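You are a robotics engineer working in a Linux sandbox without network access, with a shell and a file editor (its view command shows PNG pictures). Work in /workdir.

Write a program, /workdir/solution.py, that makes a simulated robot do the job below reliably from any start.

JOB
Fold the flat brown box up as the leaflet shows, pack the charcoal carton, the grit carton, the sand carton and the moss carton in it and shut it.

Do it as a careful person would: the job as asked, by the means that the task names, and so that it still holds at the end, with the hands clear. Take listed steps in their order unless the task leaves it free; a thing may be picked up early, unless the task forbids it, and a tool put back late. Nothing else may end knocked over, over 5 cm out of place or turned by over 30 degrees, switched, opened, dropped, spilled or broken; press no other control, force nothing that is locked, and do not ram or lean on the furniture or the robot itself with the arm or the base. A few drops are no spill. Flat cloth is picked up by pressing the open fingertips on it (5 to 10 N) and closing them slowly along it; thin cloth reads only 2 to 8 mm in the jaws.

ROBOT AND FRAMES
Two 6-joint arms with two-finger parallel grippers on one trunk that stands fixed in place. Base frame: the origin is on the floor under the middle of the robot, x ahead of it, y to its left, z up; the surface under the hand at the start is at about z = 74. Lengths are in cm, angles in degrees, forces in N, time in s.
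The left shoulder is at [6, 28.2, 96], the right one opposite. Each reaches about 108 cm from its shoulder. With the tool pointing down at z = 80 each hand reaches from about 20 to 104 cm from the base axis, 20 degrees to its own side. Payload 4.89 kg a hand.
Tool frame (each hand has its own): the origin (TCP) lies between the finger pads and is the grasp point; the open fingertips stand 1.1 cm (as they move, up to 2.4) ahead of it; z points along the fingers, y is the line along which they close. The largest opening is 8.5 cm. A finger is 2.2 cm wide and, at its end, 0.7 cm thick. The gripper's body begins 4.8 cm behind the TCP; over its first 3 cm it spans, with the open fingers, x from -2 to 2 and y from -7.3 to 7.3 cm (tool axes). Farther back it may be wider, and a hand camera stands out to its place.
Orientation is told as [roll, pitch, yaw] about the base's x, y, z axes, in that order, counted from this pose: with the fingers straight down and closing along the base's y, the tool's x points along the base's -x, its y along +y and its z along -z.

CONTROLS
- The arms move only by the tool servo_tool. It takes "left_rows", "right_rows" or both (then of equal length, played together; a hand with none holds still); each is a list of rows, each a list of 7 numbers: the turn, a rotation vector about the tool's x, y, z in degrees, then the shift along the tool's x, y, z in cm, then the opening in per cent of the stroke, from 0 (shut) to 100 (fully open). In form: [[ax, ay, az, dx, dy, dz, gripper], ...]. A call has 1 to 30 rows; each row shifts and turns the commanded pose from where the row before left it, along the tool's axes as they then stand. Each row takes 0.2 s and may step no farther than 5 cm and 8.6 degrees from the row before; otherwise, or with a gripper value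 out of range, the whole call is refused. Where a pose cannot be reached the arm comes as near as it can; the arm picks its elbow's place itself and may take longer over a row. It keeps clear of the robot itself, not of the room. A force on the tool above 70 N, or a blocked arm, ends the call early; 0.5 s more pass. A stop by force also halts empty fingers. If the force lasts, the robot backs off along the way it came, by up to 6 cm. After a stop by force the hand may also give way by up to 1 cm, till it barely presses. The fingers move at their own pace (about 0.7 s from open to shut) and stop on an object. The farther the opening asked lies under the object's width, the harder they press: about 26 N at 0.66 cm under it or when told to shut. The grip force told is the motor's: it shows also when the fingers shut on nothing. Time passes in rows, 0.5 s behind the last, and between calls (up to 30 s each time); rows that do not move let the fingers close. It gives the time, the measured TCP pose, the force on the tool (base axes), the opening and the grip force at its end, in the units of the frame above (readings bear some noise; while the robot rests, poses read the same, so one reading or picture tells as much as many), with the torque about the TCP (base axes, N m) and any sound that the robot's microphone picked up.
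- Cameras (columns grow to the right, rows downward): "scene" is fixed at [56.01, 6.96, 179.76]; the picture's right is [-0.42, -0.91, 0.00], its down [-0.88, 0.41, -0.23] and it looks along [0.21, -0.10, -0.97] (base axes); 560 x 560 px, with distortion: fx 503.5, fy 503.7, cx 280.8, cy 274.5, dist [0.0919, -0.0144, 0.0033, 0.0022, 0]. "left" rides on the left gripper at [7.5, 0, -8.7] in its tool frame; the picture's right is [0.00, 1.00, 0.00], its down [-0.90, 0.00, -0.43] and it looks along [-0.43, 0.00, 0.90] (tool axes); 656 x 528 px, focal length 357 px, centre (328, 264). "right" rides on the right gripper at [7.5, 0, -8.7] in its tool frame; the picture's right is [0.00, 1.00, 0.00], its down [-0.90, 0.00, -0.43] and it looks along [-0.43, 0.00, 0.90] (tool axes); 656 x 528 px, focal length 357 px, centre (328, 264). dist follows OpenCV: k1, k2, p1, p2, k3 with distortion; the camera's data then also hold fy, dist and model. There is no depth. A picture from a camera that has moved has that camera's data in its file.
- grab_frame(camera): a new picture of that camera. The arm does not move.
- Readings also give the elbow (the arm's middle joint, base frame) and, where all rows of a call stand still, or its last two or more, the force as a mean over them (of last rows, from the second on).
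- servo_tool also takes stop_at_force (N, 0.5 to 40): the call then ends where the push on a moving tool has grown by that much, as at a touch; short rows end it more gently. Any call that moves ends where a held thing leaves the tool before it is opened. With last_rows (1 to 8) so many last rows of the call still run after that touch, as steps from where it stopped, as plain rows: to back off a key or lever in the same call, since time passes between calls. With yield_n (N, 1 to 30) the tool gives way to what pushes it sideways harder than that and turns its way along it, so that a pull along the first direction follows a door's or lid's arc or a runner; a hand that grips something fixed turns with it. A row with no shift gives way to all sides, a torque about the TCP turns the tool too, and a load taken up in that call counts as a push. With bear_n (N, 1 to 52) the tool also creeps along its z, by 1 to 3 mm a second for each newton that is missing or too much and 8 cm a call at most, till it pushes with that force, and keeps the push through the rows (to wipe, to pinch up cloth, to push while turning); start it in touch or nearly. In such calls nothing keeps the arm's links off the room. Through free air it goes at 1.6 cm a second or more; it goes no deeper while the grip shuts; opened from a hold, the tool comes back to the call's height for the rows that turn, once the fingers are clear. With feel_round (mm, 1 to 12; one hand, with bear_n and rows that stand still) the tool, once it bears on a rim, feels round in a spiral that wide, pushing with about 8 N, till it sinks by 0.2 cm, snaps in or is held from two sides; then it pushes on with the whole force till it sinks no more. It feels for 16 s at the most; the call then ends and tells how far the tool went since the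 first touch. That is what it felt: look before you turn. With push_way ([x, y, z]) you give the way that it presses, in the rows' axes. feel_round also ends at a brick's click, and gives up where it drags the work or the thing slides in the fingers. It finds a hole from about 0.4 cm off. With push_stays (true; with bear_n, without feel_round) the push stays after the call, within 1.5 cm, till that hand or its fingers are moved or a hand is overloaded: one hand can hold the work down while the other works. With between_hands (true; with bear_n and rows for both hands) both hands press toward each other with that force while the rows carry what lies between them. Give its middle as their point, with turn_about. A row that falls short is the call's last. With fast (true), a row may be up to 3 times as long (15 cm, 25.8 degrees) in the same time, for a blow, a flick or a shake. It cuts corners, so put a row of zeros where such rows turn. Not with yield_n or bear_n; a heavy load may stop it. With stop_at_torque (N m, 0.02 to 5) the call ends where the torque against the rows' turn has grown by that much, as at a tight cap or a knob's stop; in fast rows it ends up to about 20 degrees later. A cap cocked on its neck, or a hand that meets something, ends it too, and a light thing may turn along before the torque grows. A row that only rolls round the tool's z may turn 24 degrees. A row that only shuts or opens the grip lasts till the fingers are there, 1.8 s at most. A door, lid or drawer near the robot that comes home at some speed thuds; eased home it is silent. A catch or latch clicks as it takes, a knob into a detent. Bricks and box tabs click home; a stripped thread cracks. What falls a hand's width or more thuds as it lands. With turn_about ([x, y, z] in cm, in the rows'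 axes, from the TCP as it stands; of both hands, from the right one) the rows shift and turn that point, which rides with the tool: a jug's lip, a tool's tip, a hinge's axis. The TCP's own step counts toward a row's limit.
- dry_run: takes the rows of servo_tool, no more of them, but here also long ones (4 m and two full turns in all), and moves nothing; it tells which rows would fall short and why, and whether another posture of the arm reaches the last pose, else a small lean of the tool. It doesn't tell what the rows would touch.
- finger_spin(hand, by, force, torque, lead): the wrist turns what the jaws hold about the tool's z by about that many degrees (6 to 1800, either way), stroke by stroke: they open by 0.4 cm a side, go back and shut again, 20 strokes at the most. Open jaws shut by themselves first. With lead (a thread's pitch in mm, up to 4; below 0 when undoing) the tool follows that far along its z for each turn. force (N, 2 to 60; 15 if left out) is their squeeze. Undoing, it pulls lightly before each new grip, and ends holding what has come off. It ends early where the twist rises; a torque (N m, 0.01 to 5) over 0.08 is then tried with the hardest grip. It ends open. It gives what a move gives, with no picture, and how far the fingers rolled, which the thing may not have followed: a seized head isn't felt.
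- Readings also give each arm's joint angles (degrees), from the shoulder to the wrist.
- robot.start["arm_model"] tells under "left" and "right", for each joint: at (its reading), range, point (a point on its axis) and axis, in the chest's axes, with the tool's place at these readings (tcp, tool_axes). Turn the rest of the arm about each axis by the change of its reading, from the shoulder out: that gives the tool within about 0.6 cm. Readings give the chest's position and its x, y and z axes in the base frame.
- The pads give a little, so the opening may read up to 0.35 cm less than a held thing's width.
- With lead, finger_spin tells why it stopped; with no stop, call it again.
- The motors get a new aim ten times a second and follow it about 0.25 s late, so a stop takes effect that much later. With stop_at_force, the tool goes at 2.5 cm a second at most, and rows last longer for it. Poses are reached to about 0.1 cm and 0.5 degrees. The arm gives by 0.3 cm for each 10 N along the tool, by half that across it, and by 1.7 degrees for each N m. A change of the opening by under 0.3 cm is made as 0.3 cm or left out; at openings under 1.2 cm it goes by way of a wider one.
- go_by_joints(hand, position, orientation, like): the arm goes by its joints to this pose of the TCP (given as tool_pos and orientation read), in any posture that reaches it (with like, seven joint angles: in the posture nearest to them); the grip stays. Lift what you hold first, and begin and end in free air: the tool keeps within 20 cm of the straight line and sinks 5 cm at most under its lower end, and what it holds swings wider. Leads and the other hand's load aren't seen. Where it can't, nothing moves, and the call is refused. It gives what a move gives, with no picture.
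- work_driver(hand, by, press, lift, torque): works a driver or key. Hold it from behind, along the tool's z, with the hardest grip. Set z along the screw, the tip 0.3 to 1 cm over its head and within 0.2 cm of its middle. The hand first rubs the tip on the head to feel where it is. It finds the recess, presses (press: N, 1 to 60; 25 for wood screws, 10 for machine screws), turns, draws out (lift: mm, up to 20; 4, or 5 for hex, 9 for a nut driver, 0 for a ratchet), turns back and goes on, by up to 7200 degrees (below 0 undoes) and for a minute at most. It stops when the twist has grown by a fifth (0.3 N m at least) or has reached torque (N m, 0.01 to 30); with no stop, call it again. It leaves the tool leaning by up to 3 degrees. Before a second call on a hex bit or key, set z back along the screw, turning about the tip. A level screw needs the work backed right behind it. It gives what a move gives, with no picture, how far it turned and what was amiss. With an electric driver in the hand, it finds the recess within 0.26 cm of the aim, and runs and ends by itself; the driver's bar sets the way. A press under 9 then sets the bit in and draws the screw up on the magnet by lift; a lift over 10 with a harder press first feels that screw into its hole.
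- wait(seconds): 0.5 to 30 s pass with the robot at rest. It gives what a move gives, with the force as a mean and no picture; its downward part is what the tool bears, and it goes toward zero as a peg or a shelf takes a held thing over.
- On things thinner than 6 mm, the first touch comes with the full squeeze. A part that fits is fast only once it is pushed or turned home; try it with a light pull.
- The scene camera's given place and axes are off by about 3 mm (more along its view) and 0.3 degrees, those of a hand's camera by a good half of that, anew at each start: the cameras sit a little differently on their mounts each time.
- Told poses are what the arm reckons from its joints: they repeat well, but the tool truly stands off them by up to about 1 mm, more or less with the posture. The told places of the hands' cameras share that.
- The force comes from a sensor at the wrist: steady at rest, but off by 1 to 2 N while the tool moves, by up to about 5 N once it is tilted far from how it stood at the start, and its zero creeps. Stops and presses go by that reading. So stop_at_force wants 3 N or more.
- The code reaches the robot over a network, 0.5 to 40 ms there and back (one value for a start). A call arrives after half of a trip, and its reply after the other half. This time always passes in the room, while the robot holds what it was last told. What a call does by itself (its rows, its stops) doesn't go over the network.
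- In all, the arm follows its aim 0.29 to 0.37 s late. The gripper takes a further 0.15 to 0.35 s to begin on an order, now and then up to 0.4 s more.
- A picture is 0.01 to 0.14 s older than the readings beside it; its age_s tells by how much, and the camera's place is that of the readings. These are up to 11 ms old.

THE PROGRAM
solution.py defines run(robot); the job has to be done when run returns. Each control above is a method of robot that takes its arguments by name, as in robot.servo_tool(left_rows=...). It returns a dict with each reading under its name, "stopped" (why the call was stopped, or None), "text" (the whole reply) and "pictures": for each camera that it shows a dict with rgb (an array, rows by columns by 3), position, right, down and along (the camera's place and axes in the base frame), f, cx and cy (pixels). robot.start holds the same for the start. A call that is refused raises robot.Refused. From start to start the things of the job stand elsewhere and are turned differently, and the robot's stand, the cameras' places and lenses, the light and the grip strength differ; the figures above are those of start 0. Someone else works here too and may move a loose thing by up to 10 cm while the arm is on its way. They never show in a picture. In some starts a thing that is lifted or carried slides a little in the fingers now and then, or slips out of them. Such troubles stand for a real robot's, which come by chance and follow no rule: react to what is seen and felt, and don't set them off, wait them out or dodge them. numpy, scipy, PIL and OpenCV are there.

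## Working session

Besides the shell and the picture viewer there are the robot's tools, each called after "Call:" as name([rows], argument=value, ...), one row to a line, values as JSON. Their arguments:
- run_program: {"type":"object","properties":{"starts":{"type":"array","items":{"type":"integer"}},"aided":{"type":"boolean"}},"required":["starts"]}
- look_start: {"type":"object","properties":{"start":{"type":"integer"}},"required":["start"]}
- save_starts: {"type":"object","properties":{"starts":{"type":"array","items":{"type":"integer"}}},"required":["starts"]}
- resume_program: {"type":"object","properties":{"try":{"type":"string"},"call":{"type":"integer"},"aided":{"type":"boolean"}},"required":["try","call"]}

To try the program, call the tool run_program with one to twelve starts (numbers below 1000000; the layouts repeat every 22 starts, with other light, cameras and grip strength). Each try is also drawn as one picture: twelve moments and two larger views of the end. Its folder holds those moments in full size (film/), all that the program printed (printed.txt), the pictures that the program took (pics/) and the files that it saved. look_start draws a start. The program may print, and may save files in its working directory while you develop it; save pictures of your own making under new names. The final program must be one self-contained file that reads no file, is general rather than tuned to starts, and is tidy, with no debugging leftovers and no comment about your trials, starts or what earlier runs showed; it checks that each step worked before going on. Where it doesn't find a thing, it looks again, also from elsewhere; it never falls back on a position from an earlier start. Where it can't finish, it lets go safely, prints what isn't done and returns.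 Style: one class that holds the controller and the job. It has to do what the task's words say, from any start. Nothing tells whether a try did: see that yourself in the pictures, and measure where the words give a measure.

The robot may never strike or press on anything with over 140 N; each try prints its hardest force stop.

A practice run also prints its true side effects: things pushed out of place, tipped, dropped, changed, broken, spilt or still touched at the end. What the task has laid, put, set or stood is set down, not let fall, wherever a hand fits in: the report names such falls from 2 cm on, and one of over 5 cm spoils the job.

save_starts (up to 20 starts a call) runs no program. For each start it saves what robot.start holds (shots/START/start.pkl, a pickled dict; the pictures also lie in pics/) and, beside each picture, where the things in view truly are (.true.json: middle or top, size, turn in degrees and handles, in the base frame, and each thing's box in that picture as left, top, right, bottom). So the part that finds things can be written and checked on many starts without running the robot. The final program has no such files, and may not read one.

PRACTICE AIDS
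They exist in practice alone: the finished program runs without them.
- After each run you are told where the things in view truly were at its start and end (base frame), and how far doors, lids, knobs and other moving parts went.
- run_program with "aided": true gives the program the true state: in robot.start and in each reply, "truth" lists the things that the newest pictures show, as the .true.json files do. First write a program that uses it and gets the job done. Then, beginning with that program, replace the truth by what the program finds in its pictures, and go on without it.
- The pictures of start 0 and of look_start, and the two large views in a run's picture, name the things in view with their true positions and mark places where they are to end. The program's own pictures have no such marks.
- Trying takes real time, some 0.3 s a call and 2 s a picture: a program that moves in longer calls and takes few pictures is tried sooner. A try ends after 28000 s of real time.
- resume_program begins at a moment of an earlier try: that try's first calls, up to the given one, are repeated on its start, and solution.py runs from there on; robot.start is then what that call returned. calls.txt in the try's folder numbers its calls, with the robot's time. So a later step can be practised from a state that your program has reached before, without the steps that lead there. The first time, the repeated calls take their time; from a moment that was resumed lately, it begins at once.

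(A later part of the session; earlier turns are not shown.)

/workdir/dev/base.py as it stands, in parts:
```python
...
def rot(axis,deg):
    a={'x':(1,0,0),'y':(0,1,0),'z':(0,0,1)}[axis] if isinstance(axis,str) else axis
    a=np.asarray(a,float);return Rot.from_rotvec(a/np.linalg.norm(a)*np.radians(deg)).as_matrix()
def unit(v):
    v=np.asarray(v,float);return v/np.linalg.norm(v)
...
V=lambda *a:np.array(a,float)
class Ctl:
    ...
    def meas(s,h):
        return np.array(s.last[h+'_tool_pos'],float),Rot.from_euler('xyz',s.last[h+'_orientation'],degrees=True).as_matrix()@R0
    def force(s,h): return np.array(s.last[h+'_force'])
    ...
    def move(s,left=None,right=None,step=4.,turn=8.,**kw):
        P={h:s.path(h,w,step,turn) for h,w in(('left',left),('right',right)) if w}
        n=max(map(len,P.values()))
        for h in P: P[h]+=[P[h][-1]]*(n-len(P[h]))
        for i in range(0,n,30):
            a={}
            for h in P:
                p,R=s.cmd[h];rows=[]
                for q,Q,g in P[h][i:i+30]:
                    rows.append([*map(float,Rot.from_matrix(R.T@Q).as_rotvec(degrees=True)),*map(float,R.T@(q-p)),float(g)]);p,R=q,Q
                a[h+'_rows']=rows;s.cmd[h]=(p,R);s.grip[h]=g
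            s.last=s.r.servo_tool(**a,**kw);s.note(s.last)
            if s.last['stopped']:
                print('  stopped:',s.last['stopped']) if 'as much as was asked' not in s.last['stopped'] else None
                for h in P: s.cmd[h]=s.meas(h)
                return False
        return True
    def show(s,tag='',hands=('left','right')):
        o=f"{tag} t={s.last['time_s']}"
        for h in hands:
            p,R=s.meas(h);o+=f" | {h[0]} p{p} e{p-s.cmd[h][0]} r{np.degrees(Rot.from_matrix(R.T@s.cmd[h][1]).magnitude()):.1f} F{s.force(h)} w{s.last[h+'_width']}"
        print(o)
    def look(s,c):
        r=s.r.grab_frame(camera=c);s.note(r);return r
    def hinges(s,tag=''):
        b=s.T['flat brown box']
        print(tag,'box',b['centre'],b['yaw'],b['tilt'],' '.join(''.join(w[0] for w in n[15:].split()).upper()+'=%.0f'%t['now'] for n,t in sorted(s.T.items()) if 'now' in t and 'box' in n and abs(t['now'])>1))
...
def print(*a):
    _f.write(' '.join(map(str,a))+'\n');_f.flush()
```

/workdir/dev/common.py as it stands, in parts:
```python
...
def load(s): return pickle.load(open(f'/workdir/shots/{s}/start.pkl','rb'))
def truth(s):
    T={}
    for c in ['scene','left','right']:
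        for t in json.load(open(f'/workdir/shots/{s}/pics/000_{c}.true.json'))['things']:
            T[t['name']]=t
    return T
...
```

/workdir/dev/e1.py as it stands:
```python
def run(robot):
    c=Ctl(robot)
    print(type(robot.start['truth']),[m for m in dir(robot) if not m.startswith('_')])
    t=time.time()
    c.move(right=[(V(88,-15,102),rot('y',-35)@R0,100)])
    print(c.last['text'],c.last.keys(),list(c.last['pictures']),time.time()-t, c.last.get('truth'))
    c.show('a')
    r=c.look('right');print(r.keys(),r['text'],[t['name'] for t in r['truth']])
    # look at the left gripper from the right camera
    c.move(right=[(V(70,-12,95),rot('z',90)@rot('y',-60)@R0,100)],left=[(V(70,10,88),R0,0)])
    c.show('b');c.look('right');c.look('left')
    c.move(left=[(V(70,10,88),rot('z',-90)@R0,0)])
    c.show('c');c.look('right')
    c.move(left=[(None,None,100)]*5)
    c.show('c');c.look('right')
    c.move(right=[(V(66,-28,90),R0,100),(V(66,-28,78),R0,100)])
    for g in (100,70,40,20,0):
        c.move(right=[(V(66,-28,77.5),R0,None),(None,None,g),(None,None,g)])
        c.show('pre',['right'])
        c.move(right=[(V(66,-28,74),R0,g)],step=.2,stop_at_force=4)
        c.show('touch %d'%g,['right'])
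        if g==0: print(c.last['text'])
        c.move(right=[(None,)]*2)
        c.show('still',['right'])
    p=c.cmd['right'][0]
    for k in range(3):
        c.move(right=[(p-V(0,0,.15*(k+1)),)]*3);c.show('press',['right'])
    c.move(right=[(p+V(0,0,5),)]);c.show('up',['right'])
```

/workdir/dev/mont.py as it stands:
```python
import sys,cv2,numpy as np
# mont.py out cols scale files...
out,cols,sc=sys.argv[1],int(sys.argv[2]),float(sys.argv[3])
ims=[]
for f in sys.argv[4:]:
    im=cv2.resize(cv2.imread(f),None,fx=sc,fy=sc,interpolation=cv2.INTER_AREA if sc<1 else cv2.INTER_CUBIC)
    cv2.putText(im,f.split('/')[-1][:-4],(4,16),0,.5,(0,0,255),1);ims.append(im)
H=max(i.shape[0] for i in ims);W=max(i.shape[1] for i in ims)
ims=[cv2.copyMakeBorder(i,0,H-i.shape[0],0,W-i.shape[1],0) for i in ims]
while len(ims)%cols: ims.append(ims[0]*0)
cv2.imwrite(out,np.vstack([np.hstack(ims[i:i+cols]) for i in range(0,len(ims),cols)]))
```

```bash
cd /workdir/dev && cat > kin.py <<'E'
import numpy as np,pickle
from scipy.spatial.transform import Rotation as Rot
R0=np.diag([-1.,1,-1])
M=pickle.load(open('/workdir/shots/0/start.pkl','rb'))['arm_model']
IDX=[0,1,3,4,5,6]
def rod(a,t):
    K=np.array([[0,-a[2],a[1]],[a[2],0,-a[0]],[-a[1],a[0],0]]);return np.eye(3)+np.sin(t)*K+(1-np.cos(t))*K@K
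def fk(h,q):
    m=M[h];R=np.eye(3);t=np.array([0,0,96.]);P=[];A=[]
    for k,i in enumerate(IDX):
        a=np.array(m['axis'][i]);a=a/np.linalg.norm(a);p=np.array(m['point'][i])
        P.append(R@p+t);A.append(R@a)
        r=rod(a,np.radians(q[k]-m['at'][i]));t=t+R@(p-r@p);R=R@r
    return R@np.array(m['tcp'])+t,R@np.array(m['tool_axes']).T,np.array(P),np.array(A)
def ik(h,p,R,q):
    q=np.array(q,float);rg=np.array(M[h]['range'])[IDX]
    for it in range(40):
        p0,R0_,P,A=fk(h,q)
        e=np.r_[p-p0,30*Rot.from_matrix(R@R0_.T).as_rotvec()]
        if np.linalg.norm(e)<.01: break
        J=np.vstack([np.cross(A,p0-P).T,30*A.T])
        d=np.degrees(np.linalg.solve(J.T@J+.5*np.eye(6),J.T@e))
        q=np.clip(q+d*min(1,15/np.abs(d).max()),rg[:,0],rg[:,1])
    return q,np.linalg.norm(e)
def spheres(h,q,g=0):
    p,R,P,A=fk(h,q);S=[]
    def cap(a,b,r):
        for t in np.linspace(0,1,max(2,int(np.linalg.norm(b-a)/2))): S.append([*(a+(b-a)*t),r])
    n=P[4]-P[3];n/=np.linalg.norm(n);m=P[5]-P[4];m-=R[:,2]*(m@R[:,2]);w=P[4]+m;m/=np.linalg.norm(m)
    cap(P[2],P[3],4.2);cap(P[3]-n*3,P[4],4.2);cap(P[4]-m*3,w,4.2);cap(w-R[:,2]*3,p-R[:,2]*11,4.1)
    T=lambda *a:p+R@np.array(a)
    cap(T(3,0,-12),T(8,0,-9.7),1);S.append([*T(8,0,-9.7),2]);cap(T(-4,0,-9),T(-4,0,-11),2)
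    o=g/100*4.25
    for s in(1,-1):
        cap(T(0,s*(o+.5),1.4-g*.013),T(0,s*(o+.6),-2),1.1);cap(T(0,s*(o+1.8),-2.8),T(0,s*(5+o*.25),-6.5-o*.4),1.6);cap(T(0,s*2,-6),T(0,s*2,-9),2.2)
    return np.array(S)
def gap(a,b):
    return (np.linalg.norm(a[:,None,:3]-b[None,:,:3],axis=2)-a[:,None,3]-b[None,:,3]).min()
E
cat > mock.py <<'E'
import sys,os,importlib.util
from kin import *
from common import load,truth
class Mock:
    class Refused(Exception): pass
    def __init__(s,n):
        s.start=load(n);s.T=truth(n);s.start['truth']=list(s.T.values());s.n=0;s.t=0;s.st={};s.mock=True
        for h in('left','right'):
            s.st[h]=dict(p=np.array(s.start[h+'_tool_pos']),R=Rot.from_euler('xyz',s.start[h+'_orientation'],degrees=True).as_matrix()@R0,g=100,q=np.array(s.start[h+'_joint angles'])[IDX])
    def reply(s):
        r=dict(s.start,pictures={},time_s=round(s.t,1),text='')
        for h,d in s.st.items():
            r[h+'_tool_pos']=list(d['p']);r[h+'_orientation']=list(Rot.from_matrix(d['R']@R0).as_euler('xyz',degrees=True));r[h+'_width']=d['g']*.085
            q=list(d['q']);q.insert(2,0);r[h+'_joint angles']=q
        return r
    def servo_tool(s,left_rows=None,right_rows=None,**kw):
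        s.n+=1;rows={h:r for h,r in(('left',left_rows),('right',right_rows)) if r};n=len(next(iter(rows.values())));assert 1<=n<=30 and all(len(r)==n for r in rows.values())
        worst=99;err=0;el=180;low=999;w5=1
        for i in range(n):
            for h in rows:
                r=np.array(rows[h][i]);d=s.st[h];assert np.linalg.norm(r[:3])<=8.6 and np.linalg.norm(r[3:6])<=5 and 0<=r[6]<=100,r
                d['p']=d['p']+d['R']@r[3:6];d['R']=d['R']@Rot.from_rotvec(r[:3],degrees=True).as_matrix();d['g']=r[6]
                d['q'],e=ik(h,d['p'],d['R'],d['q']);err=max(err,e);el=min(el,d['q'][2]);w5=min(w5,abs(np.sin(np.radians(d['q'][4]))))
            S={h:spheres(h,d['q'],d['g']) for h,d in s.st.items()}
            worst=min(worst,gap(S['left'],S['right']))
            a=S['left'];a=a[(a[:,1]+a[:,3]>23)&(a[:,0]+a[:,3]>78)]
            if len(a): low=min(low,(a[:,2]-a[:,3]).min())
        s.t+=.2*n+.5
        if worst<2 or err>.1 or el<18 or low<91 or w5<.3:
            import traceback
            st=[f'{f.name}:{f.lineno}' for f in traceback.extract_stack()[1:-2]]
            print(f'call {s.n} {list(rows)} gap {worst:.1f} err {err:.1f} elbow {el:.0f} low {low:.0f} w5 {w5:.2f}',' '.join(st),[d['q'].round().tolist() for d in s.st.values()] if err>.1 else '')
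        return s.reply()
    def wait(s,seconds): s.t+=seconds;return s.reply()
    def grab_frame(s,camera): return dict(truth=s.start['truth'],pictures={camera:s.start['pictures'][camera]},stopped=None,text='')
if __name__=='__main__':
    os.makedirs('/tmp/mock',exist_ok=True);os.chdir('/tmp/mock')
    sp=importlib.util.spec_from_file_location('sol','/workdir/solution.py');m=importlib.util.module_from_spec(sp);sp.loader.exec_module(m)
    r=Mock(int(sys.argv[1]));m.run(r);print('calls',r.n,'t',r.t)
E
cat > lib.py <<'E'
UP=V(0,0,1)
def tipz(g): return np.interp(g,[0,20,40,55,70,85,100],[2.38,2.38,2.3,2.13,1.88,1.52,1.06])
def sind(a): return np.sin(np.radians(a))
def cosd(a): return np.cos(np.radians(a))
def ori(yaw,lean=0,to=(0,1)):
    """tool turned by yaw, its body leaning towards `to`"""
    return rot((-to[1],to[0],0),lean)@rot('z',yaw)@R0
class Job(Ctl):
    def sync(s,cam=None,tag=''):
        if cam: s.look(cam)
        s.hinges(tag)
        if 'mock' in vars(s.r) and hasattr(s,'B'): return
        b=s.T['flat brown box'];s.C=V(*b['centre'][:2],74);s.B=rot('z',b['yaw']-180)
    def at(s,p,R,g=0,n=None,finger=0):
        """pose that puts the fingertips' middle (or one finger's) at box point p; with n, touching the plane through p"""
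        p=V(*p);half=V(1.1,.33 if finger else .66,0)
        if n is not None: p=p+unit(n)*(np.abs(R.T@unit(n))@half)
        return (s.C+s.B@(p-R@V(0,finger*(g*.0425+.33),tipz(g))),s.B@R,g)
    def go(s,h,way,**k): return s.move(**{h:way},**k)
    def tip(s,h):
        p,R=s.meas(h);return s.B.T@(p+R[:,2]*tipz(s.grip[h])-s.C)
    def bf(s,h): return s.B.T@s.force(h)
    def say(s,h,tag):
        x=[l for l in s.last['text'].split('\n') if 'sound' in l or 'click' in l or 'heard' in l]
        print(f"{tag} t={s.last['time_s']} {h[0]} tip{s.tip(h)} F{s.bf(h)} w{s.last[h+'_width']} g{s.last[h+'_grip_force']}",*x)
    def over(s,h,w,z=12):
        p=s.cmd[h][0].copy();p[2]=max(p[2],76.4+z);q=w[0].copy();q[2]=max(q[2],76.4+z)
        return [(p,),(q,w[1],w[2]),w]
    def hold(s,h,uv,R,f=35):
        s.go(h,s.over(h,s.at((*uv,.6),R,0,UP)))
        s.go(h,[(None,)]*5,bear_n=f,push_stays=True,push_way=list((s.B@R).T@-UP));s.cmd[h]=s.meas(h);s.say(h,'hold')
    def park(s,h):
        p=s.cmd[h][0];s.go(h,[(p+2*UP,),(None,)],step=.7);s.cmd[h]=s.meas(h)
        s.go(h,s.over(h,s.at((-4,22 if h=='left' else -30,22),ori(-60 if h=='left' else 60,15,(0,1 if h=='left' else -1)),0)))
    def lift(s,h,hinge,out,L,R,F=13,top=55):
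        out=V(*out,0);H=V(*hinge,0)
        q=lambda r,z:s.at(H+out*r+UP*z,R,0,out)
        s.go(h,s.over(h,q(L+.9,1)))
        s.go(h,[q(L+.9,-.1)]*2,step=.4);f0=s.bf(h)@out;d=F*.035
        for k in range(4):
            s.go(h,[q(L-d,-.1)]*3,step=.2);f=s.bf(h)@out-f0;s.say(h,f' edge d={d:.2f}')
            if f>F-2 or 'mock' in vars(s.r): break
            d+=(F-f)*.04
        s.go(h,[q((L-d)*cosd(a),-.1+(L-d)*sind(a)) for a in np.linspace(0,top,int(L*top/22))[1:]]+[(None,)]);s.say(h,' lifted')
        s.go(h,[q(L+1.5,L*sind(top)),q(L+1.5,.5)],step=1.5)
    def fold(s,h,hinge,out,L,R,top=138,dwell=2,r=4,a0=15):
        out=V(*out,0);H=V(*hinge,.15)
        way=[s.at(H+out*(L*cosd(a)+.15)+UP*max(.3,L*sind(a)-(L-r)),R,0,out) for a in np.arange(a0,90,30/L)]
        def face(a):
            n=out*sind(a)-UP*cosd(a);return s.at(H+r*(out*cosd(a)+UP*sind(a))+.15*n,R,0,out)
        way+=[face(a) for a in np.linspace(90,top,8)]
        s.go(h,way+[(None,)]*dwell,step=1);s.say(h,' folded')
        return [face(a) for a in np.linspace(top,90,4)]+[s.at(H+out*5+UP*r,R,0,out)]
    def ear(s,h,su,sv,R,top=140):
        H=V(su*9.1,sv*8.35,2.7);way=[]
        for a in np.linspace(0,top,15):
            d=V(-su*sind(a),sv*cosd(a),0);n=V(su*cosd(a),sv*sind(a),0)
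            way.append(s.at(H+3.6*d+.15*n,R,0,n))
        s.go(h,s.over(h,s.at((su*13.5,sv*12,2.7),R),9))
        s.go(h,way+[(None,)]*10,step=.8);s.say(h,' ear')
        s.sync('scene','held')
        s.go(h,way[:7:-2]+[(way[8][0]+6*UP,)],step=1.5)
    def drag(s,xy,yaw=0):
        RL,RR=ori(-90,25,(0,1)),ori(45)
        P=lambda z:(s.at((0,11,z),RL,0,UP),s.at((0,-20,z),RR,0,UP))
        a,b=P(1);s.move(left=s.over('left',a),right=s.over('right',b))
        C0,y0=s.C.copy(),np.degrees(np.arctan2(s.B[1,0],s.B[0,0]));W=[P(.5),P(.2),P(0),P(0)]
        for t in np.linspace(0,1,20):
            s.C=C0+(V(*xy,74)-C0)*t;s.B=rot('z',y0+(yaw-y0)*t);W.append(P(0))
        W+=[P(0),P(.5),P(3)]
        s.move(left=[w[0] for w in W],right=[w[1] for w in W])
E
cat > e3.py <<'E'
def run(robot):
    c=Job(robot);c.sync()
    c.drag((74,-14));c.sync('scene','dragged')
    HL=ori(-90,35,(0,1));HR=ori(90,35,(0,-1))
    for su in (-1,1):
        c.hold('left',(-su*1,1),HL)
        c.lift('right',(su*8.65,-1),(su,0),5.3,ori(90));c.sync('left')
        back=c.fold('right',(su*8.65,-1),(su,0),5.3,ori(90),top=141);c.sync('left','held')
        c.go('right',back,step=1);c.sync('left','free')
        for k in range(3):
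            back=c.fold('right',(su*8.65,-1),(su,0),5.3,ori(90),top=141,a0=60,dwell=2 if su<0 else 60)
            c.go('right',back,step=1);c.sync('left','again')
    for su in (1,-1):
        c.ear('right',su,-1,ori(90));c.sync('left','free')
    c.park('left')
    c.hold('right',(0,-1),HR)
    for su in (1,-1):
        c.ear('left',su,1,ori(-90,10));c.sync('right','free')
E
cat base.py lib.py e3.py > ../solution.py; time python3 mock.py 17
```

```text
calls 54 t 186.40000000000006
real	0m1.451s
user	0m1.527s
sys	0m0.036s
```

Call:
run_program(starts=[17], aided=true)

```text
start 17: the program ran to its end; ended at 204 s after 78 calls; force stops 0; side effects: kit box is still touched; picture: runs/010_start17/film.png
truly, at the start (base frame, cm): flat brown box middle [80.2, -7.4, 74.2], turned 174.0 degrees; charcoal carton middle [66.6, 17.3, 75.0], turned 89.0 degrees; flat brown box inside top [80.2, -7.6, 74.3], turned 174.0 degrees; grit carton middle [83.5, 19.6, 75.0], turned -45.0 degrees; sand carton middle [81.2, 35.5, 75.0], turned -126.0 degrees; moss carton middle [99.5, 21.7, 75.0], turned -151.0 degrees; corner post middle [81.8, 46.5, 81.9], turned -90.0 degrees; finial middle [68.2, 43.4, 75.4], turned -90.0 degrees; flat brown box right back ear middle [67.8, -17.5, 74.2], turned to -0.0 degrees (shut 90.0, open 0.0); finial middle [72.8, 43.4, 75.4], turned -90.0 degrees; corner post middle [86.4, 46.5, 81.9], turned -90.0 degrees; finial middle [68.2, 48.0, 75.4], turned -90.0 degrees; finial middle [72.8, 48.0, 75.4], turned -90.0 degrees; flat brown box right side middle [68.9, -6.3, 74.2], turned to -0.0 degrees (shut 90.0, open 0.0); flat brown box right lid wing middle [67.8, -28.8, 74.1], turned to -0.0 degrees (shut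 90.0, open 0.0); corner post middle [91.0, 46.5, 81.9], turned -90.0 degrees
truly, at the end (base frame, cm): flat brown box middle [76.3, -11.9, 74.1], turned 179.0 degrees; charcoal carton middle [66.6, 17.3, 75.0], turned 89.0 degrees; flat brown box inside top [76.3, -12.0, 74.3], turned 179.0 degrees; grit carton middle [83.5, 19.6, 75.0], turned -45.0 degrees; sand carton middle [81.2, 35.5, 75.0], turned -126.0 degrees; moss carton middle [99.5, 21.7, 75.0], turned -151.0 degrees; flat brown box left side middle [85.4, -12.0, 76.8], turned to 81.4 degrees (shut 90.0, open 0.0); flat brown box back wall middle [76.2, -23.2, 74.1], turned to 0.2 degrees (shut 90.0, open 0.0); flat brown box right back ear middle [69.4, -20.6, 77.6], turned to 80.7 degrees (shut 90.0, open 0.0); flat brown box right side middle [66.8, -11.8, 76.7], turned to 70.2 degrees (shut 90.0, open 0.0); flat brown box left back ear middle [85.1, -23.2, 76.8], turned to 2.8 degrees (shut 90.0, open 0.0); flat brown box front wall middle [76.4, -0.5, 74.2], turned to 0.5 degrees (shut 90.0, open 0.0); flat brown box right front ear middle [66.8, -0.5, 76.6], turned to -0.9 degrees (shut 90.0, open 0.0); flat brown box left front ear middle [85.5, -0.7, 76.8], turned to -1.2 degrees (shut 90.0, open 0.0); flat brown box wall top middle [76.4, 2.4, 74.2], turned to 0.9 degrees (shut 90.0, open 0.0); flat brown box inner wall middle [76.5, 5.4, 74.3], turned to -0.0 degrees (shut 90.0, open 0.0)
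truly, parts that move: flat brown box right back ear turns from 90 (shut) to 0 (open) degrees: -0 at the start, -4.1 to 146.2 on the way, 80.7 at the end; flat brown box right side turns from 90 (shut) to 0 (open) degrees: -0 at the start, -0 to 136.7 on the way, 70.2 at the end; flat brown box right lid wing turns from 90 (shut) to 0 (open) degrees: -0 at the start, -0 to 0.4 on the way, 0.4 at the end; flat brown box front wall turns from 90 (shut) to 0 (open) degrees: 0 at the start, 0 to 0.9 on the way, 0.5 at the end; flat brown box lid turns from 90 (shut) to 0 (open) degrees: 0.1 at the start, 0 to 0.1 on the way, 0 at the end; flat brown box wall top turns from 90 (shut) to 0 (open) degrees: -0 at the start, -0 to 1.1 on the way, 0.9 at the end; flat brown box inner wall turns from 90 (shut) to 0 (open) degrees: 0 at the start, 0 to 0 on the way, -0 at the end; flat brown box back wall turns from 90 (shut) to 0 (open) degrees: -0.1 at the start, -0.1 to 0.7 on the way, 0.2 at the end
```

```bash
cd /workdir; cat $(ls -d runs/* | tail -1)/log.txt
```

```text
 box [80.2, -7.4, 74.2] 174.0 0 
dragged box [76.1, -12.4, 74.1] 178.0 0 
hold t=14.4 l tip[1.05 1.03 0.85] F[-10.09   2.45  34.7 ] w0.0 g10.6
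 edge d=0.46 t=22.5 r tip[-14.4   -1.07  -0.01] F[-6.25 -1.42  1.5 ] w0.0 g15.1
 edge d=0.74 t=24.0 r tip[-14.25  -1.05   0.01] F[-10.9   -2.98   2.9 ] w0.0 g15.1
 edge d=0.85 t=25.3 r tip[-14.23  -1.04   0.01] F[-11.42  -2.5    3.1 ] w0.0 g15.1
 edge d=0.93 t=26.6 r tip[-14.18  -1.07   0.02] F[-13.1   -3.16   3.6 ] w0.0 g14.9
 lifted t=29.9 r tip[-12.34  -1.09   3.76] F[-14.1   -3.09   8.6 ] w0.0 g14.9
 box [76.5, -12.5, 74.1] 178.0 0 RS=19
 folded t=37.5 r tip[-6.5  -1.05  2.93] F[-5.01  0.33  1.6 ] w0.0 g15.7
held box [76.5, -12.5, 74.1] 178.0 0 RBE=-2 RFE=-3 RS=136
free box [76.5, -12.5, 74.1] 178.0 0 RBE=-1 RFE=-1 RS=71
 folded t=44.8 r tip[-6.41 -1.09  2.95] F[-4.53 -1.96  3.  ] w0.0 g15.3
again box [76.5, -12.5, 74.1] 178.0 0 RBE=-1 RFE=-1 RS=75
 folded t=52.2 r tip[-6.44 -1.08  2.89] F[-4.79 -0.37  3.9 ] w0.0 g14.4
again box [76.5, -12.5, 74.1] 178.0 0 RBE=-1 RFE=-1 RS=77
 folded t=59.6 r tip[-6.4  -1.06  2.85] F[-5.36 -1.29  3.3 ] w0.0 g15.4
again box [76.5, -12.5, 74.1] 178.0 0 RBE=-1 RS=79
hold t=66.4 l tip[-0.89  0.94  0.86] F[-6.01  0.19 34.7 ] w0.0 g11.3
 edge d=0.46 t=73.7 r tip[14.52 -1.11  0.05] F[10.41 -0.14  1.4 ] w0.0 g15.1
 lifted t=77.0 r tip[12.41 -1.13  4.22] F[ 7.72 -0.43  3.1 ] w0.0 g15.6
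 box [76.6, -12.5, 74.1] 178.0 0 LS=23 RS=79
 folded t=84.5 r tip[ 6.44 -1.14  2.96] F[ 4.55 -1.34  2.7 ] w0.0 g14.7
held box [76.6, -12.5, 74.1] 178.0 0 LBE=-2 LFE=-2 LS=135 RS=79
free box [76.6, -12.5, 74.1] 178.0 0 LBE=-1 LFE=-1 LS=71 RS=79
 folded t=105.0 r tip[ 6.35 -1.07  2.92] F[ 3.62 -0.37  2.9 ] w0.0 g15.4
again box [76.6, -12.5, 74.1] 178.0 0 LBE=-1 LS=81 RS=79
 folded t=125.3 r tip[ 6.34 -1.06  2.89] F[5.   0.17 3.2 ] w0.0 g15.0
again box [76.6, -12.5, 74.1] 178.0 0 LS=82 RS=79
 folded t=145.9 r tip[ 6.36 -1.05  2.89] F[ 4.81 -0.23  2.9 ] w0.0 g16.1
again box [76.6, -12.5, 74.1] 178.0 0 LS=82 RS=79
 ear t=157.6 r tip[ 5.72 -6.6   2.81] F[ 3.22 -3.49  2.8 ] w0.0 g14.9
held box [75.9, -11.7, 74.1] 177.0 0 LBE=-3 LFE=-3 LS=136 RS=78 WT=1
free box [75.9, -11.8, 74.1] 177.0 0 LBE=3 LFE=-1 LS=82 RS=78 WT=1
 ear t=168.8 r tip[-5.84 -6.6   2.65] F[-0.03 -1.3   0.  ] w0.0 g15.3
held box [76.5, -11.6, 74.1] 179.0 0 LBE=3 LFE=-1 LS=82 RBE=146 RS=72
free box [76.5, -11.6, 74.1] 179.0 0 LBE=3 LFE=-1 LS=82 RBE=81 RS=70
hold t=180.4 r tip[-0.07 -1.17  0.84] F[-9.27 -1.96 35.7 ] w0.0 g11.1
 ear t=190.4 l tip[5.4  6.68 9.35] F[0.2 0.1 0.2] w0.0 g15.9
held box [76.3, -11.9, 74.1] 179.0 0 LBE=3 LFE=-1 LS=82 RBE=81 RS=70
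free box [76.3, -11.9, 74.1] 179.0 0 LBE=3 LFE=-1 LS=82 RBE=81 RS=70
 ear t=201.6 l tip[-6.08  6.61  9.36] F[ 0.4   0.21 -0.5 ] w0.0 g16.5
held box [76.3, -11.9, 74.1] 179.0 0 LBE=3 LFE=-1 LS=81 RBE=81 RS=70
free box [76.3, -11.9, 74.1] 179.0 0 LBE=3 LFE=-1 LS=81 RBE=81 RS=70
```

```bash
cd /workdir/dev && python3 - <<'E'
s=open('base.py').read()
s=s.replace("""            if s.last['stopped']:
""","""            x=[l for l in s.last['text'].split('\\n') if not l.startswith(('left','right','chest','time_s','stopped in','truth'))]
            if x and x!=['']: print('  note:',*x)
            for h in P:
                if np.linalg.norm(s.meas(h)[0]-s.cmd[h][0])>1.5 and not s.last['stopped']: print('  OFF',h,s.meas(h)[0]-s.cmd[h][0],s.force(h));s.cmd[h]=s.meas(h)
            if s.last['stopped']:
""")
open('base.py','w').write(s)
s=open('lib.py').read()
s=s.replace("def at(s,p,R,g=0,n=None,finger=0):","def at(s,p,R,g=0,n=None,finger=0,fat=False):").replace("half=V(1.1,.33 if finger else .66,0)","half=V(1.1,.33 if finger else 1.25 if fat else .66,0)")
a=s.index("    def ear(");b=s.index("    def drag(")
s=s[:a]+'''    def ear(s,h,su,sv,yaw,lean=0,top=140):
        H=V(su*8.75,sv*8.35,1.1);way=[]
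        for a in np.linspace(0,top,15):
            d=V(-su*sind(a),sv*cosd(a),0);n=V(su*cosd(a),sv*sind(a),0)
            way.append(s.at(H+np.interp(a,[30,90],[4.8,4])*d+.15*n+UP*np.interp(a,[40,90],[0,1.4]),ori(yaw,lean),0,n,fat=True))
        s.go(h,s.over(h,s.at((su*12.5,sv*13.15,1.1),ori(yaw,lean)),9))
        s.go(h,way+[(None,)]*5,step=1.1);s.say(h,' ear')
        s.go(h,way[:7:-2]+[(way[8][0]+6*UP,)],step=2)
'''+s[b:]
s=s.replace("""        s.move(left=[w[0] for w in W],right=[w[1] for w in W])
""","""        for k in range(0,len(W),7):
            s.move(left=[w[0] for w in W[k:k+7]],right=[w[1] for w in W[k:k+7]]);s.show();s.look('left');s.hinges()
""")
s+='''    def tgt(s): pass
'''
open('lib.py','w').write(s)
E
cat > e3.py <<'E'
def run(robot):
    c=Job(robot);c.sync()
    c.drag((74,-14));c.sync(None,'dragged')
    HL=ori(-90,35,(0,1));HR=ori(90,35,(0,-1))
    c.hold('left',(0,1),HL)
    for su in (-1,1):
        c.lift('right',(su*8.65,-1),(su,0),5.3,ori(90));c.sync('left')
        back=c.fold('right',(su*8.65,-1),(su,0),5.3,ori(90),top=141,dwell=30)
        c.go('right',back,step=2)
    c.sync('left','free')
    for su in (1,-1):
        c.ear('right',su,-1,0);c.sync('left','free')
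    c.park('left')
    c.hold('right',(0,-1),HR)
    for su in (1,-1):
        c.ear('left',su,1,0);c.sync('right','free')
    c.lift('left',(0,8.65),(0,1),11.05,ori(-90),F=10,top=45);c.sync('right')
    c.fold('left',(0,8.65),(0,1),11.05,ori(-90),top=90,r=9.5,a0=8);c.sync('right')
E
cat base.py lib.py e3.py > ../solution.py; python3 mock.py 17
```

```text
call 13 ['right'] gap 1.9 err 0.0 elbow 93 low 999 w5 1.00 run:147 fold:119 go:86 
call 14 ['right'] gap 1.9 err 0.0 elbow 93 low 999 w5 1.00 run:147 fold:119 go:86 
call 15 ['right'] gap 1.9 err 0.0 elbow 93 low 999 w5 1.00 run:148 go:86 
call 21 ['right'] gap 1.9 err 0.0 elbow 40 low 999 w5 1.00 run:147 fold:119 go:86 
call 22 ['right'] gap 1.9 err 0.0 elbow 67 low 999 w5 1.00 run:147 fold:119 go:86 
call 23 ['right'] gap 1.9 err 0.0 elbow 43 low 999 w5 1.00 run:148 go:86 
call 34 ['left'] gap 13.0 err 0.0 elbow 11 low 107 w5 0.97 run:155 ear:126 go:86 
calls 46 t 135.80000000000004
```

Call:
run_program(starts=[17], aided=true)

```text
start 17: the program ran to its end; ended at 154 s after 64 calls; force stops 1, the hardest at 70 N; side effects: kit box is still touched; kit box inner is still touched; picture: runs/011_start17/film.png
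truly, at the start (base frame, cm): flat brown box middle [80.2, -7.4, 74.2], turned 174.0 degrees; charcoal carton middle [66.6, 17.3, 75.0], turned 89.0 degrees; flat brown box inside top [80.2, -7.6, 74.3], turned 174.0 degrees; grit carton middle [83.5, 19.6, 75.0], turned -45.0 degrees; sand carton middle [81.2, 35.5, 75.0], turned -126.0 degrees; moss carton middle [99.5, 21.7, 75.0], turned -151.0 degrees; corner post middle [81.8, 46.5, 81.9], turned -90.0 degrees; finial middle [68.2, 43.4, 75.4], turned -90.0 degrees; flat brown box right back ear middle [67.8, -17.5, 74.2], turned to -0.0 degrees (shut 90.0, open 0.0); finial middle [72.8, 43.4, 75.4], turned -90.0 degrees; corner post middle [86.4, 46.5, 81.9], turned -90.0 degrees; finial middle [68.2, 48.0, 75.4], turned -90.0 degrees; finial middle [72.8, 48.0, 75.4], turned -90.0 degrees; flat brown box right side middle [68.9, -6.3, 74.2], turned to -0.0 degrees (shut 90.0, open 0.0); flat brown box right lid wing middle [67.8, -28.8, 74.1], turned to -0.0 degrees (shut 90.0, open 0.0); corner post middle [91.0, 46.5, 81.9], turned -90.0 degrees
truly, at the end (base frame, cm): flat brown box middle [76.4, -14.0, 74.1], turned 176.0 degrees; charcoal carton middle [66.6, 17.3, 75.0], turned 89.0 degrees; flat brown box inside top [76.4, -14.2, 74.3], turned 176.0 degrees; grit carton middle [83.5, 19.6, 75.0], turned -45.0 degrees; sand carton middle [81.2, 35.5, 75.0], turned -126.0 degrees; moss carton middle [99.5, 21.7, 75.0], turned -151.0 degrees; flat brown box inner wall middle [77.0, -5.1, 82.7], turned to 6.3 degrees (shut 90.0, open 0.0); flat brown box wall top middle [77.0, -4.8, 79.8], turned to 7.2 degrees (shut 90.0, open 0.0); flat brown box front wall middle [77.0, -5.1, 76.8], turned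 to 83.3 degrees (shut 90.0, open 0.0); flat brown box right side middle [66.9, -13.4, 76.7], turned to 71.8 degrees (shut 90.0, open 0.0); flat brown box left side middle [85.9, -14.6, 76.7], turned to 71.7 degrees (shut 90.0, open 0.0); flat brown box back wall middle [75.7, -25.4, 74.1], turned to 0.0 degrees (shut 90.0, open 0.0); flat brown box right back ear middle [68.9, -23.0, 77.5], turned to 69.1 degrees (shut 90.0, open 0.0); flat brown box left back ear middle [82.7, -23.8, 77.5], turned to 69.3 degrees (shut 90.0, open 0.0); flat brown box left front ear middle [83.6, -6.0, 77.6], turned to 87.1 degrees (shut 90.0, open 0.0); flat brown box right front ear middle [70.3, -5.2, 77.6], turned to 87.1 degrees (shut 90.0, open 0.0)
truly, parts that move: flat brown box right back ear turns from 90 (shut) to 0 (open) degrees: -0 at the start, -2.3 to 130.7 on the way, 69.1 at the end; flat brown box right side turns from 90 (shut) to 0 (open) degrees: -0 at the start, -0 to 135.6 on the way, 71.8 at the end; flat brown box right lid wing turns from 90 (shut) to 0 (open) degrees: -0 at the start, -0 to 0.1 on the way, 0.1 at the end; flat brown box front wall turns from 90 (shut) to 0 (open) degrees: 0 at the start, 0 to 83.3 on the way, 83.3 at the end; flat brown box lid turns from 90 (shut) to 0 (open) degrees: 0.1 at the start, -0.1 to 0.1 on the way, -0.1 at the end; flat brown box wall top turns from 90 (shut) to 0 (open) degrees: -0 at the start, -0.8 to 13.9 on the way, 7.2 at the end; flat brown box inner wall turns from 90 (shut) to 0 (open) degrees: 0 at the start, -0.4 to 12.7 on the way, 6.3 at the end; flat brown box back wall turns from 90 (shut) to 0 (open) degrees: -0.1 at the start, -0.1 to 0.1 on the way, 0 at the end
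```

```bash
cd /workdir; cat $(ls -d runs/* | tail -1)/log.txt
```

```text
 box [80.2, -7.4, 74.2] 174.0 0 
 t=6.2 | l p[80.81  3.99 76.9 ] e[0.14 0.13 0.28] r0.2 F[1.1 2.1 4.7] w0.0 | r p[ 77.68 -27.94  76.67] e[0.   0.07 0.29] r0.2 F[1.4 1.7 5.2] w0.0
 box [79.8, -7.9, 74.2] 175.0 0 
 t=8.3 | l p[77.98  1.57 76.9 ] e[0.06 0.11 0.28] r0.2 F[1.2 2.2 4.5] w0.0 | r p[ 76.15 -30.43  76.65] e[-0.01  0.07  0.27] r0.3 F[1.1 2.9 7.4] w0.0
 box [78.1, -9.8, 74.2] 176.0 0 
 t=10.4 | l p[75.2  -0.86 76.89] e[0.02 0.09 0.27] r0.2 F[1.5 0.6 5.3] w0.0 | r p[ 74.56 -32.97  76.66] e[-0.09 -0.01  0.28] r0.2 F[0.9 2.4 5.6] w0.0
 box [76.5, -11.8, 74.2] 178.0 0 
 t=12.3 | l p[74.04 -2.   79.64] e[ 0.04 -0.01  0.02] r0.1 F[ 0.1 -0.2  0.3] w0.0 | r p[ 73.91 -34.09  79.46] e[-0.09 -0.09  0.08] r0.2 F[-0.7 -0.8  0.5] w0.0
 box [75.8, -12.6, 74.2] 179.0 0 
dragged box [75.8, -12.6, 74.2] 179.0 0 
hold t=16.5 l tip[0.04 1.06 0.84] F[-10.66   3.31  33.1 ] w0.0 g11.2
 edge d=0.46 t=24.6 r tip[-14.43  -1.06   0.  ] F[-4.8   0.02  1.9 ] w0.0 g15.8
 edge d=0.81 t=26.1 r tip[-14.27  -1.07   0.01] F[-10.48  -1.48   3.4 ] w0.0 g15.8
 edge d=0.95 t=27.4 r tip[-14.23  -1.07   0.01] F[-12.17  -1.71   3.7 ] w0.0 g14.4
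 lifted t=30.7 r tip[-12.32  -1.13   3.78] F[-14.66  -2.46   9.3 ] w0.0 g15.4
 box [76.1, -12.7, 74.1] 179.0 0 RS=19
 folded t=44.5 r tip[-6.45 -1.06  2.9 ] F[-3.46 -2.46  3.1 ] w0.0 g15.2
 edge d=0.46 t=53.9 r tip[14.47 -1.06  0.05] F[11.   -0.11  0.6 ] w0.0 g15.8
 lifted t=57.1 r tip[12.34 -1.07  4.24] F[ 7.01 -0.38  3.5 ] w0.0 g15.0
 box [76.1, -12.7, 74.1] 179.0 0 LS=23 RBE=-1 RFE=-1 RS=79
 folded t=71.0 r tip[ 6.36 -1.11  3.06] F[ 4.72 -1.32  2.1 ] w0.0 g15.3
free box [76.1, -12.7, 74.1] 179.0 0 LBE=-1 LFE=-1 LS=79 RBE=-1 RFE=-1 RS=79
 ear t=82.0 r tip[ 4.74 -6.51  2.66] F[-0.88 -1.42  0.2 ] w0.0 g15.4
free box [76.1, -12.7, 74.1] 179.0 0 LBE=70 LFE=-1 LS=76 RBE=-1 RFE=-1 RS=79
 ear t=91.5 r tip[-4.82 -6.54  2.65] F[ 0.91 -0.68 -0.5 ] w0.0 g15.3
free box [76.1, -12.7, 74.1] 179.0 0 LBE=70 LFE=-1 LS=76 RBE=69 RFE=-1 RS=76
  OFF left [-0.03  0.   -1.91] [ 1.  -0.2  1.6]
hold t=104.2 r tip[ 0.   -1.09  0.85] F[-9.1   0.04 34.6 ] w0.0 g10.9
  OFF left [-0.99  0.41  8.4 ] [0.5 0.2 0.4]
  OFF left [0.63 0.52 1.97] [ 6.6 14.1 31.1]
 ear t=113.0 l tip[5.48 6.98 4.47] F[ 6.35 14.21 31.1 ] w0.0 g15.9
  note: stops so far: 1, the hardest at 70 N
  stopped: stopped in row 7 (left hand): the force on the tool passed its limit at 70 N (the readings are from after the stop); the commanded pose is now the measured one
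free box [76.4, -12.8, 74.1] 177.0 0 LBE=69 LFE=95 LS=88 RBE=69 RFE=-1 RS=76
  note: stops so far: 1, the hardest at 70 N
  note: stops so far: 1, the hardest at 70 N
 ear t=122.3 l tip[-4.72  6.39  2.5 ] F[0.67 0.54 0.3 ] w0.0 g16.0
  note: stops so far: 1, the hardest at 70 N
free box [76.5, -12.8, 74.1] 176.0 0 LBE=69 LFE=69 LS=78 RBE=69 RFE=71 RS=76
  note: stops so far: 1, the hardest at 70 N
  note: stops so far: 1, the hardest at 70 N
  note: stops so far: 1, the hardest at 70 N
 edge d=0.35 t=132.2 l tip[ 0.05 20.63 -0.03] F[-0.1   5.71  1.1 ] w0.0 g10.8
  note: stops so far: 1, the hardest at 70 N
 edge d=0.52 t=133.5 l tip[ 0.1  20.41 -0.02] F[-0.29  5.59  1.7 ] w0.0 g11.1
  note: stops so far: 1, the hardest at 70 N
 edge d=0.69 t=134.8 l tip[ 0.06 20.22 -0.01] F[ 0.95  5.08 -0.2 ] w0.0 g11.1
  note: stops so far: 1, the hardest at 70 N
 edge d=0.89 t=136.1 l tip[ 0.06 20.07  0.  ] F[0.12 5.42 1.  ] w0.0 g11.2
  note: stops so far: 1, the hardest at 70 N
 lifted t=141.2 l tip[ 0.06 16.95  7.04] F[0.62 5.46 2.3 ] w0.0 g11.2
  note: stops so far: 1, the hardest at 70 N
 box [76.4, -13.8, 74.1] 176.0 0 FW=6 LBE=69 LFE=69 LS=78 RBE=69 RFE=70 RS=76
  note: stops so far: 1, the hardest at 70 N
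  note: stops so far: 1, the hardest at 70 N
 folded t=153.6 l tip[0.07 9.85 9.66] F[-0.24  1.99  0.9 ] w0.0 g11.3
 box [76.4, -14.0, 74.1] 176.0 0 FW=83 IW=6 LBE=69 LFE=87 LS=72 RBE=69 RFE=87 RS=72 WT=7
```

```bash
cd /workdir/dev && python3 - <<'E'
s=open('base.py').read()
s=s.replace("if not l.startswith(('left','right','chest','time_s','stopped in','truth'))]","if not any(k in l[:45] for k in ('_tool_pos','_orientation','_force:','_torque:','_width','joint angles','_elbow','joints allow','chest ','time_s','stopped in','truth','stops so far'))]")
open('base.py','w').write(s)
E
tail -3 ../runs/011_start17/calls.txt
cat > e4.py <<'E'
def run(robot):
    c=Job(robot);c.look('scene');c.sync('right')
    HL=ori(-90,35,(0,1));HR=ori(90,35,(0,-1))
    c.go('left',[c.at((0,21,7),ori(-90)),c.at((0,21,4),ori(0))],step=2)
    c.hold('right',(0,-3.7),HR);c.sync('right')
    c.fold('left',(0,8.65),(0,1),11.05,ori(0),top=90,r=9.5,a0=30);c.sync('right')
    def q(phi,r,lean,g=None):
        R=ori(0,lean,(0,1));p=V(0,8.3,5.45)+r*V(0,-sind(phi),cosd(phi))+.15*V(0,cosd(phi),sind(phi))
        if phi>90: p[1]-=.35*(phi-90)/90
        w=max(0,(8.85-p[1])/cosd(lean)) if g is None else g
        return c.at(p-.33*R[:,1],R,w/.085,finger=-1)
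    c.go('left',[c.at((0,9.5+.25*k,9.6),ori(0),5.3*k) for k in range(1,11)])
    for ph in ((0,15,30,45),(60,75,90)):
        c.go('left',[q(a,3.9,15,4.6) for a in ph]+[(None,)],step=.6);c.say('left','ph%d'%ph[-1]);c.sync('right')
    c.look('scene')
    for a in (105,120,135,150,165,180):
        c.go('left',[q(x,np.interp(x,[120,160],[3.9,3.3]),np.interp(x,[100,150],[15,0])) for x in (a-10,a-10,a-5,a-5,a,a,a)],step=.6);c.say('left','ph%d'%a);c.sync('right')
    c.go('left',[(None,None,0)]*3);c.say('left','pinch');c.sync('right')
    c.go('left',[(None,None,30)]*3);c.say('left','open');c.sync('right')
    c.go('left',[(c.cmd['left'][0]+10*UP,)]);c.sync('right');c.look('scene')
E
cat base.py lib.py e4.py > ../solution.py; python3 mock.py 17
```

```text
62 150.3 s servo_tool
63 153.6 s servo_tool
64 153.6 s grab_frame
call 1 ['left'] gap 20.1 err 0.0 elbow 58 low 87 w5 1.00 run:143 go:86 
calls 18 t 41.8
```

Call:
resume_program(try="011_start17", call=64, aided=true)

```text
start 17: the program ran to its end; ended at 207 s after 34 calls; force stops 1, the hardest at 70 N; side effects: kit box is still touched; picture: runs/012_start17/film.png
truly, at the start (base frame, cm): flat brown box middle [80.2, -7.4, 74.2], turned 174.0 degrees; charcoal carton middle [66.6, 17.3, 75.0], turned 89.0 degrees; flat brown box inside top [80.2, -7.6, 74.3], turned 174.0 degrees; grit carton middle [83.5, 19.6, 75.0], turned -45.0 degrees; sand carton middle [81.2, 35.5, 75.0], turned -126.0 degrees; moss carton middle [99.5, 21.7, 75.0], turned -151.0 degrees; corner post middle [81.8, 46.5, 81.9], turned -90.0 degrees; finial middle [68.2, 43.4, 75.4], turned -90.0 degrees; flat brown box right back ear middle [67.8, -17.5, 74.2], turned to -0.0 degrees (shut 90.0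, open 0.0); finial middle [72.8, 43.4, 75.4], turned -90.0 degrees; corner post middle [86.4, 46.5, 81.9], turned -90.0 degrees; finial middle [68.2, 48.0, 75.4], turned -90.0 degrees; finial middle [72.8, 48.0, 75.4], turned -90.0 degrees; flat brown box right side middle [68.9, -6.3, 74.2], turned to -0.0 degrees (shut 90.0, open 0.0); flat brown box right lid wing middle [67.8, -28.8, 74.1], turned to -0.0 degrees (shut 90.0, open 0.0); corner post middle [91.0, 46.5, 81.9], turned -90.0 degrees
truly, at the end (base frame, cm): flat brown box middle [76.6, -14.0, 74.1], turned 177.0 degrees; charcoal carton middle [66.6, 17.3, 75.0], turned 89.0 degrees; grit carton middle [83.5, 19.6, 75.0], turned -45.0 degrees; sand carton middle [81.2, 35.5, 75.0], turned -126.0 degrees; moss carton middle [99.5, 21.7, 75.0], turned -151.0 degrees; flat brown box back wall middle [75.9, -25.3, 74.1], turned to 0.2 degrees (shut 90.0, open 0.0); flat brown box inner wall middle [77.2, -2.8, 81.7], turned to 23.5 degrees (shut 90.0, open 0.0); flat brown box right back ear middle [69.5, -23.0, 77.3], turned to 69.0 degrees (shut 90.0, open 0.0); flat brown box left back ear middle [82.4, -23.8, 77.3], turned to 69.2 degrees (shut 90.0, open 0.0); flat brown box wall top middle [77.3, -2.3, 78.8], turned to 24.8 degrees (shut 90.0, open 0.0); flat brown box right side middle [67.4, -13.5, 76.8], turned to 79.0 degrees (shut 90.0, open 0.0); flat brown box left side middle [85.7, -14.6, 76.8], turned to 79.1 degrees (shut 90.0, open 0.0); flat brown box front wall middle [77.2, -3.9, 76.3], turned to 54.8 degrees (shut 90.0, open 0.0); flat brown box right front ear middle [70.8, -4.9, 77.3], turned to 80.0 degrees (shut 90.0, open 0.0); flat brown box left front ear middle [83.4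, -5.6, 77.3], turned to 80.0 degrees (shut 90.0, open 0.0); flat brown box lid middle [75.2, -36.1, 74.2], turned to -0.2 degrees (shut 90.0, open 0.0)
truly, parts that move: flat brown box right back ear turns from 90 (shut) to 0 (open) degrees: -0 at the start, -2.3 to 130.7 on the way, 69 at the end; flat brown box right side turns from 90 (shut) to 0 (open) degrees: -0 at the start, -0 to 135.6 on the way, 79 at the end; flat brown box right lid wing turns from 90 (shut) to 0 (open) degrees: -0 at the start, -0 to 0.1 on the way, 0.1 at the end; flat brown box front wall turns from 90 (shut) to 0 (open) degrees: 0 at the start, 0 to 97.8 on the way, 54.8 at the end; flat brown box lid turns from 90 (shut) to 0 (open) degrees: 0.1 at the start, -0.2 to 0.1 on the way, -0.2 at the end; flat brown box wall top turns from 90 (shut) to 0 (open) degrees: -0 at the start, -0.8 to 47.8 on the way, 24.8 at the end; flat brown box inner wall turns from 90 (shut) to 0 (open) degrees: 0 at the start, -0.4 to 44.2 on the way, 23.5 at the end; flat brown box back wall turns from 90 (shut) to 0 (open) degrees: -0.1 at the start, -0.1 to 0.2 on the way, 0.2 at the end
```

```bash
cd /workdir; d=$(ls -d runs/* | tail -1); echo $d; cat $d/log.txt; ls $d/pics/*.png | xargs -n1 basename | tr '\n' ' '
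```

```text
runs/012_start17
 box [76.4, -14.0, 74.1] 176.0 0 FW=83 IW=6 LBE=69 LFE=87 LS=72 RBE=69 RFE=87 RS=72 WT=7
  note: left_mean force: [0.3, 0.01, 0.11] right_mean force: [-5.79, 0.78, 23.83] right_still pressing with: 35
hold t=161.7 r tip[-0.07 -3.59  0.84] F[-8.7  1.2 34.5] w0.0 g10.3
 box [76.4, -14.0, 74.1] 176.0 0 FW=42 IW=1 LBE=69 LFE=69 LS=72 RBE=69 RFE=70 RS=72 WT=1
  note: left_mean force: [0.3, 1.37, 0.55] right_mean force: [-6.94, 1.63, 34.11] right_still pressing with: 35
  note: left_mean force: [0.25, 1.33, 0.25] right_mean force: [-6.68, 1.64, 34.06] right_still pressing with: 35
 folded t=170.8 l tip[0.01 9.46 9.53] F[0.1  1.41 0.2 ] w0.0 g15.6
 box [76.5, -14.0, 74.1] 176.0 0 FW=89 IW=4 LBE=69 LFE=89 LS=71 RBE=69 RFE=89 RS=71 WT=5
  note: right_still pressing with: 35
  note: right_still pressing with: 35
ph45 t=176.2 l tip[0.06 7.8  7.83] F[0.69 1.65 3.5 ] w4.6 g0.2
 box [76.5, -14.0, 74.1] 176.0 0 FW=97 IW=13 LBE=69 LFE=111 LS=70 RBE=69 RFE=112 RS=70 WT=21
  note: right_still pressing with: 35
ph90 t=179.0 l tip[0.08 6.33 5.75] F[-1.61 -1.42 14.2 ] w5.0 g4.9
 box [76.5, -14.0, 74.1] 177.0 0 FW=98 IW=21 LBE=69 LFE=126 LS=74 RBE=69 RFE=126 RS=74 WT=47
  note: left_mean force: [1.14, -6.68, 23.61] right_mean force: [-4.49, 2.59, 34.6] right_still pressing with: 35
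ph105 t=181.8 l tip[0.16 6.1  5.35] F[ 1.85 -6.71 22.1 ] w5.28 g9.9
 box [76.5, -14.0, 74.1] 177.0 0 FW=97 IW=27 LBE=69 LFE=128 LS=75 RBE=69 RFE=128 RS=75 WT=47
  note: left_mean force: [0.74, -8.01, 22.06] right_mean force: [-4.55, 2.87, 35.11] right_still pressing with: 35
ph120 t=183.8 l tip[0.09 6.68 3.83] F[ 0.5   1.93 12.8 ] w5.12 g5.0
 box [76.5, -14.0, 74.1] 177.0 0 FW=92 IW=30 LBE=69 LFE=115 LS=77 RBE=69 RFE=115 RS=77 WT=48
  note: left_mean force: [0.34, -1.01, 6.83] right_mean force: [-5.09, 2.82, 35.74] right_still pressing with: 35
  stopped: stopped in row 7 (left hand): the held thing left the tool; the commanded pose is now the measured one
ph135 t=186.1 l tip[0.08 6.91 3.43] F[-1.05  0.85  4.5 ] w5.04 g0.7
 box [76.5, -14.0, 74.1] 177.0 0 FW=91 IW=28 LBE=69 LFE=107 LS=77 RBE=69 RFE=107 RS=77 WT=46
  note: left_mean force: [0.78, -2.07, 8.61] right_mean force: [-4.8, 2.88, 35.59] right_still pressing with: 35
ph150 t=188.4 l tip[0.08 7.35 2.83] F[ 1.21 -2.14  8.2 ] w5.88 g2.9
 box [76.5, -14.0, 74.1] 177.0 0 FW=92 IW=34 LBE=69 LFE=109 LS=78 RBE=69 RFE=110 RS=78 WT=43
  note: left_mean force: [1.61, -2.58, 8.04] right_mean force: [-4.67, 2.87, 35.65] right_still pressing with: 35
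ph165 t=190.5 l tip[0.06 7.75 2.55] F[ 1.83 -2.41  7.8 ] w6.44 g3.3
 box [76.5, -14.0, 74.1] 177.0 0 FW=90 IW=36 LBE=69 LFE=107 LS=78 RBE=69 RFE=107 RS=78 WT=45
  note: left_mean force: [-0.05, -2.54, 7.68] right_mean force: [-4.48, 2.86, 35.5] right_still pressing with: 35
ph180 t=192.6 l tip[0.07 8.15 2.41] F[-0.18 -2.21  7.6 ] w6.64 g3.9
 box [76.5, -14.0, 74.1] 177.0 0 FW=87 IW=39 LBE=69 LFE=103 LS=78 RBE=69 RFE=103 RS=78 WT=46
  note: left_mean force: [0.01, -1.96, 7.16] right_mean force: [-4.22, 2.86, 35.48] right_still pressing with: 35
pinch t=198.7 l tip[0.09 8.19 2.36] F[ 0.48 -1.58  6.8 ] w6.36 g3.2
 box [76.5, -14.0, 74.1] 177.0 0 FW=85 IW=42 LBE=69 LFE=101 LS=79 RBE=69 RFE=101 RS=79 WT=46
  note: left_mean force: [-0.38, -1.05, 6.27] right_mean force: [-3.74, 2.83, 35.37] right_still pressing with: 35
open t=205.4 l tip[0.12 8.02 2.78] F[-0.05 -0.9   6.  ] w5.32 g2.3
 box [76.6, -14.0, 74.1] 177.0 0 FW=81 IW=44 LBE=69 LFE=94 LS=79 RBE=69 RFE=95 RS=79 WT=46
  note: right_still pressing with: 35
 box [76.6, -14.0, 74.1] 177.0 0 FW=55 IW=24 LBE=69 LFE=80 LS=79 RBE=69 RFE=80 RS=79 WT=25
086_right.png 087_scene.png 088_right.png 092_right.png 096_right.png 099_right.png 102_right.png 103_scene.png 105_right.png 107_right.png 109_right.png 111_right.png 114_right.png 116_right.png 118_right.png 121_right.png 123_right.png 124_scene.png 
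```

```bash
cd /workdir/runs/012_start17/pics; python3 /workdir/dev/mont.py /workdir/dev/a.png 3 0.8 096_right.png 099_right.png 102_right.png 105_right.png 116_right.png 124_scene.png
```

```text
(no output)
```

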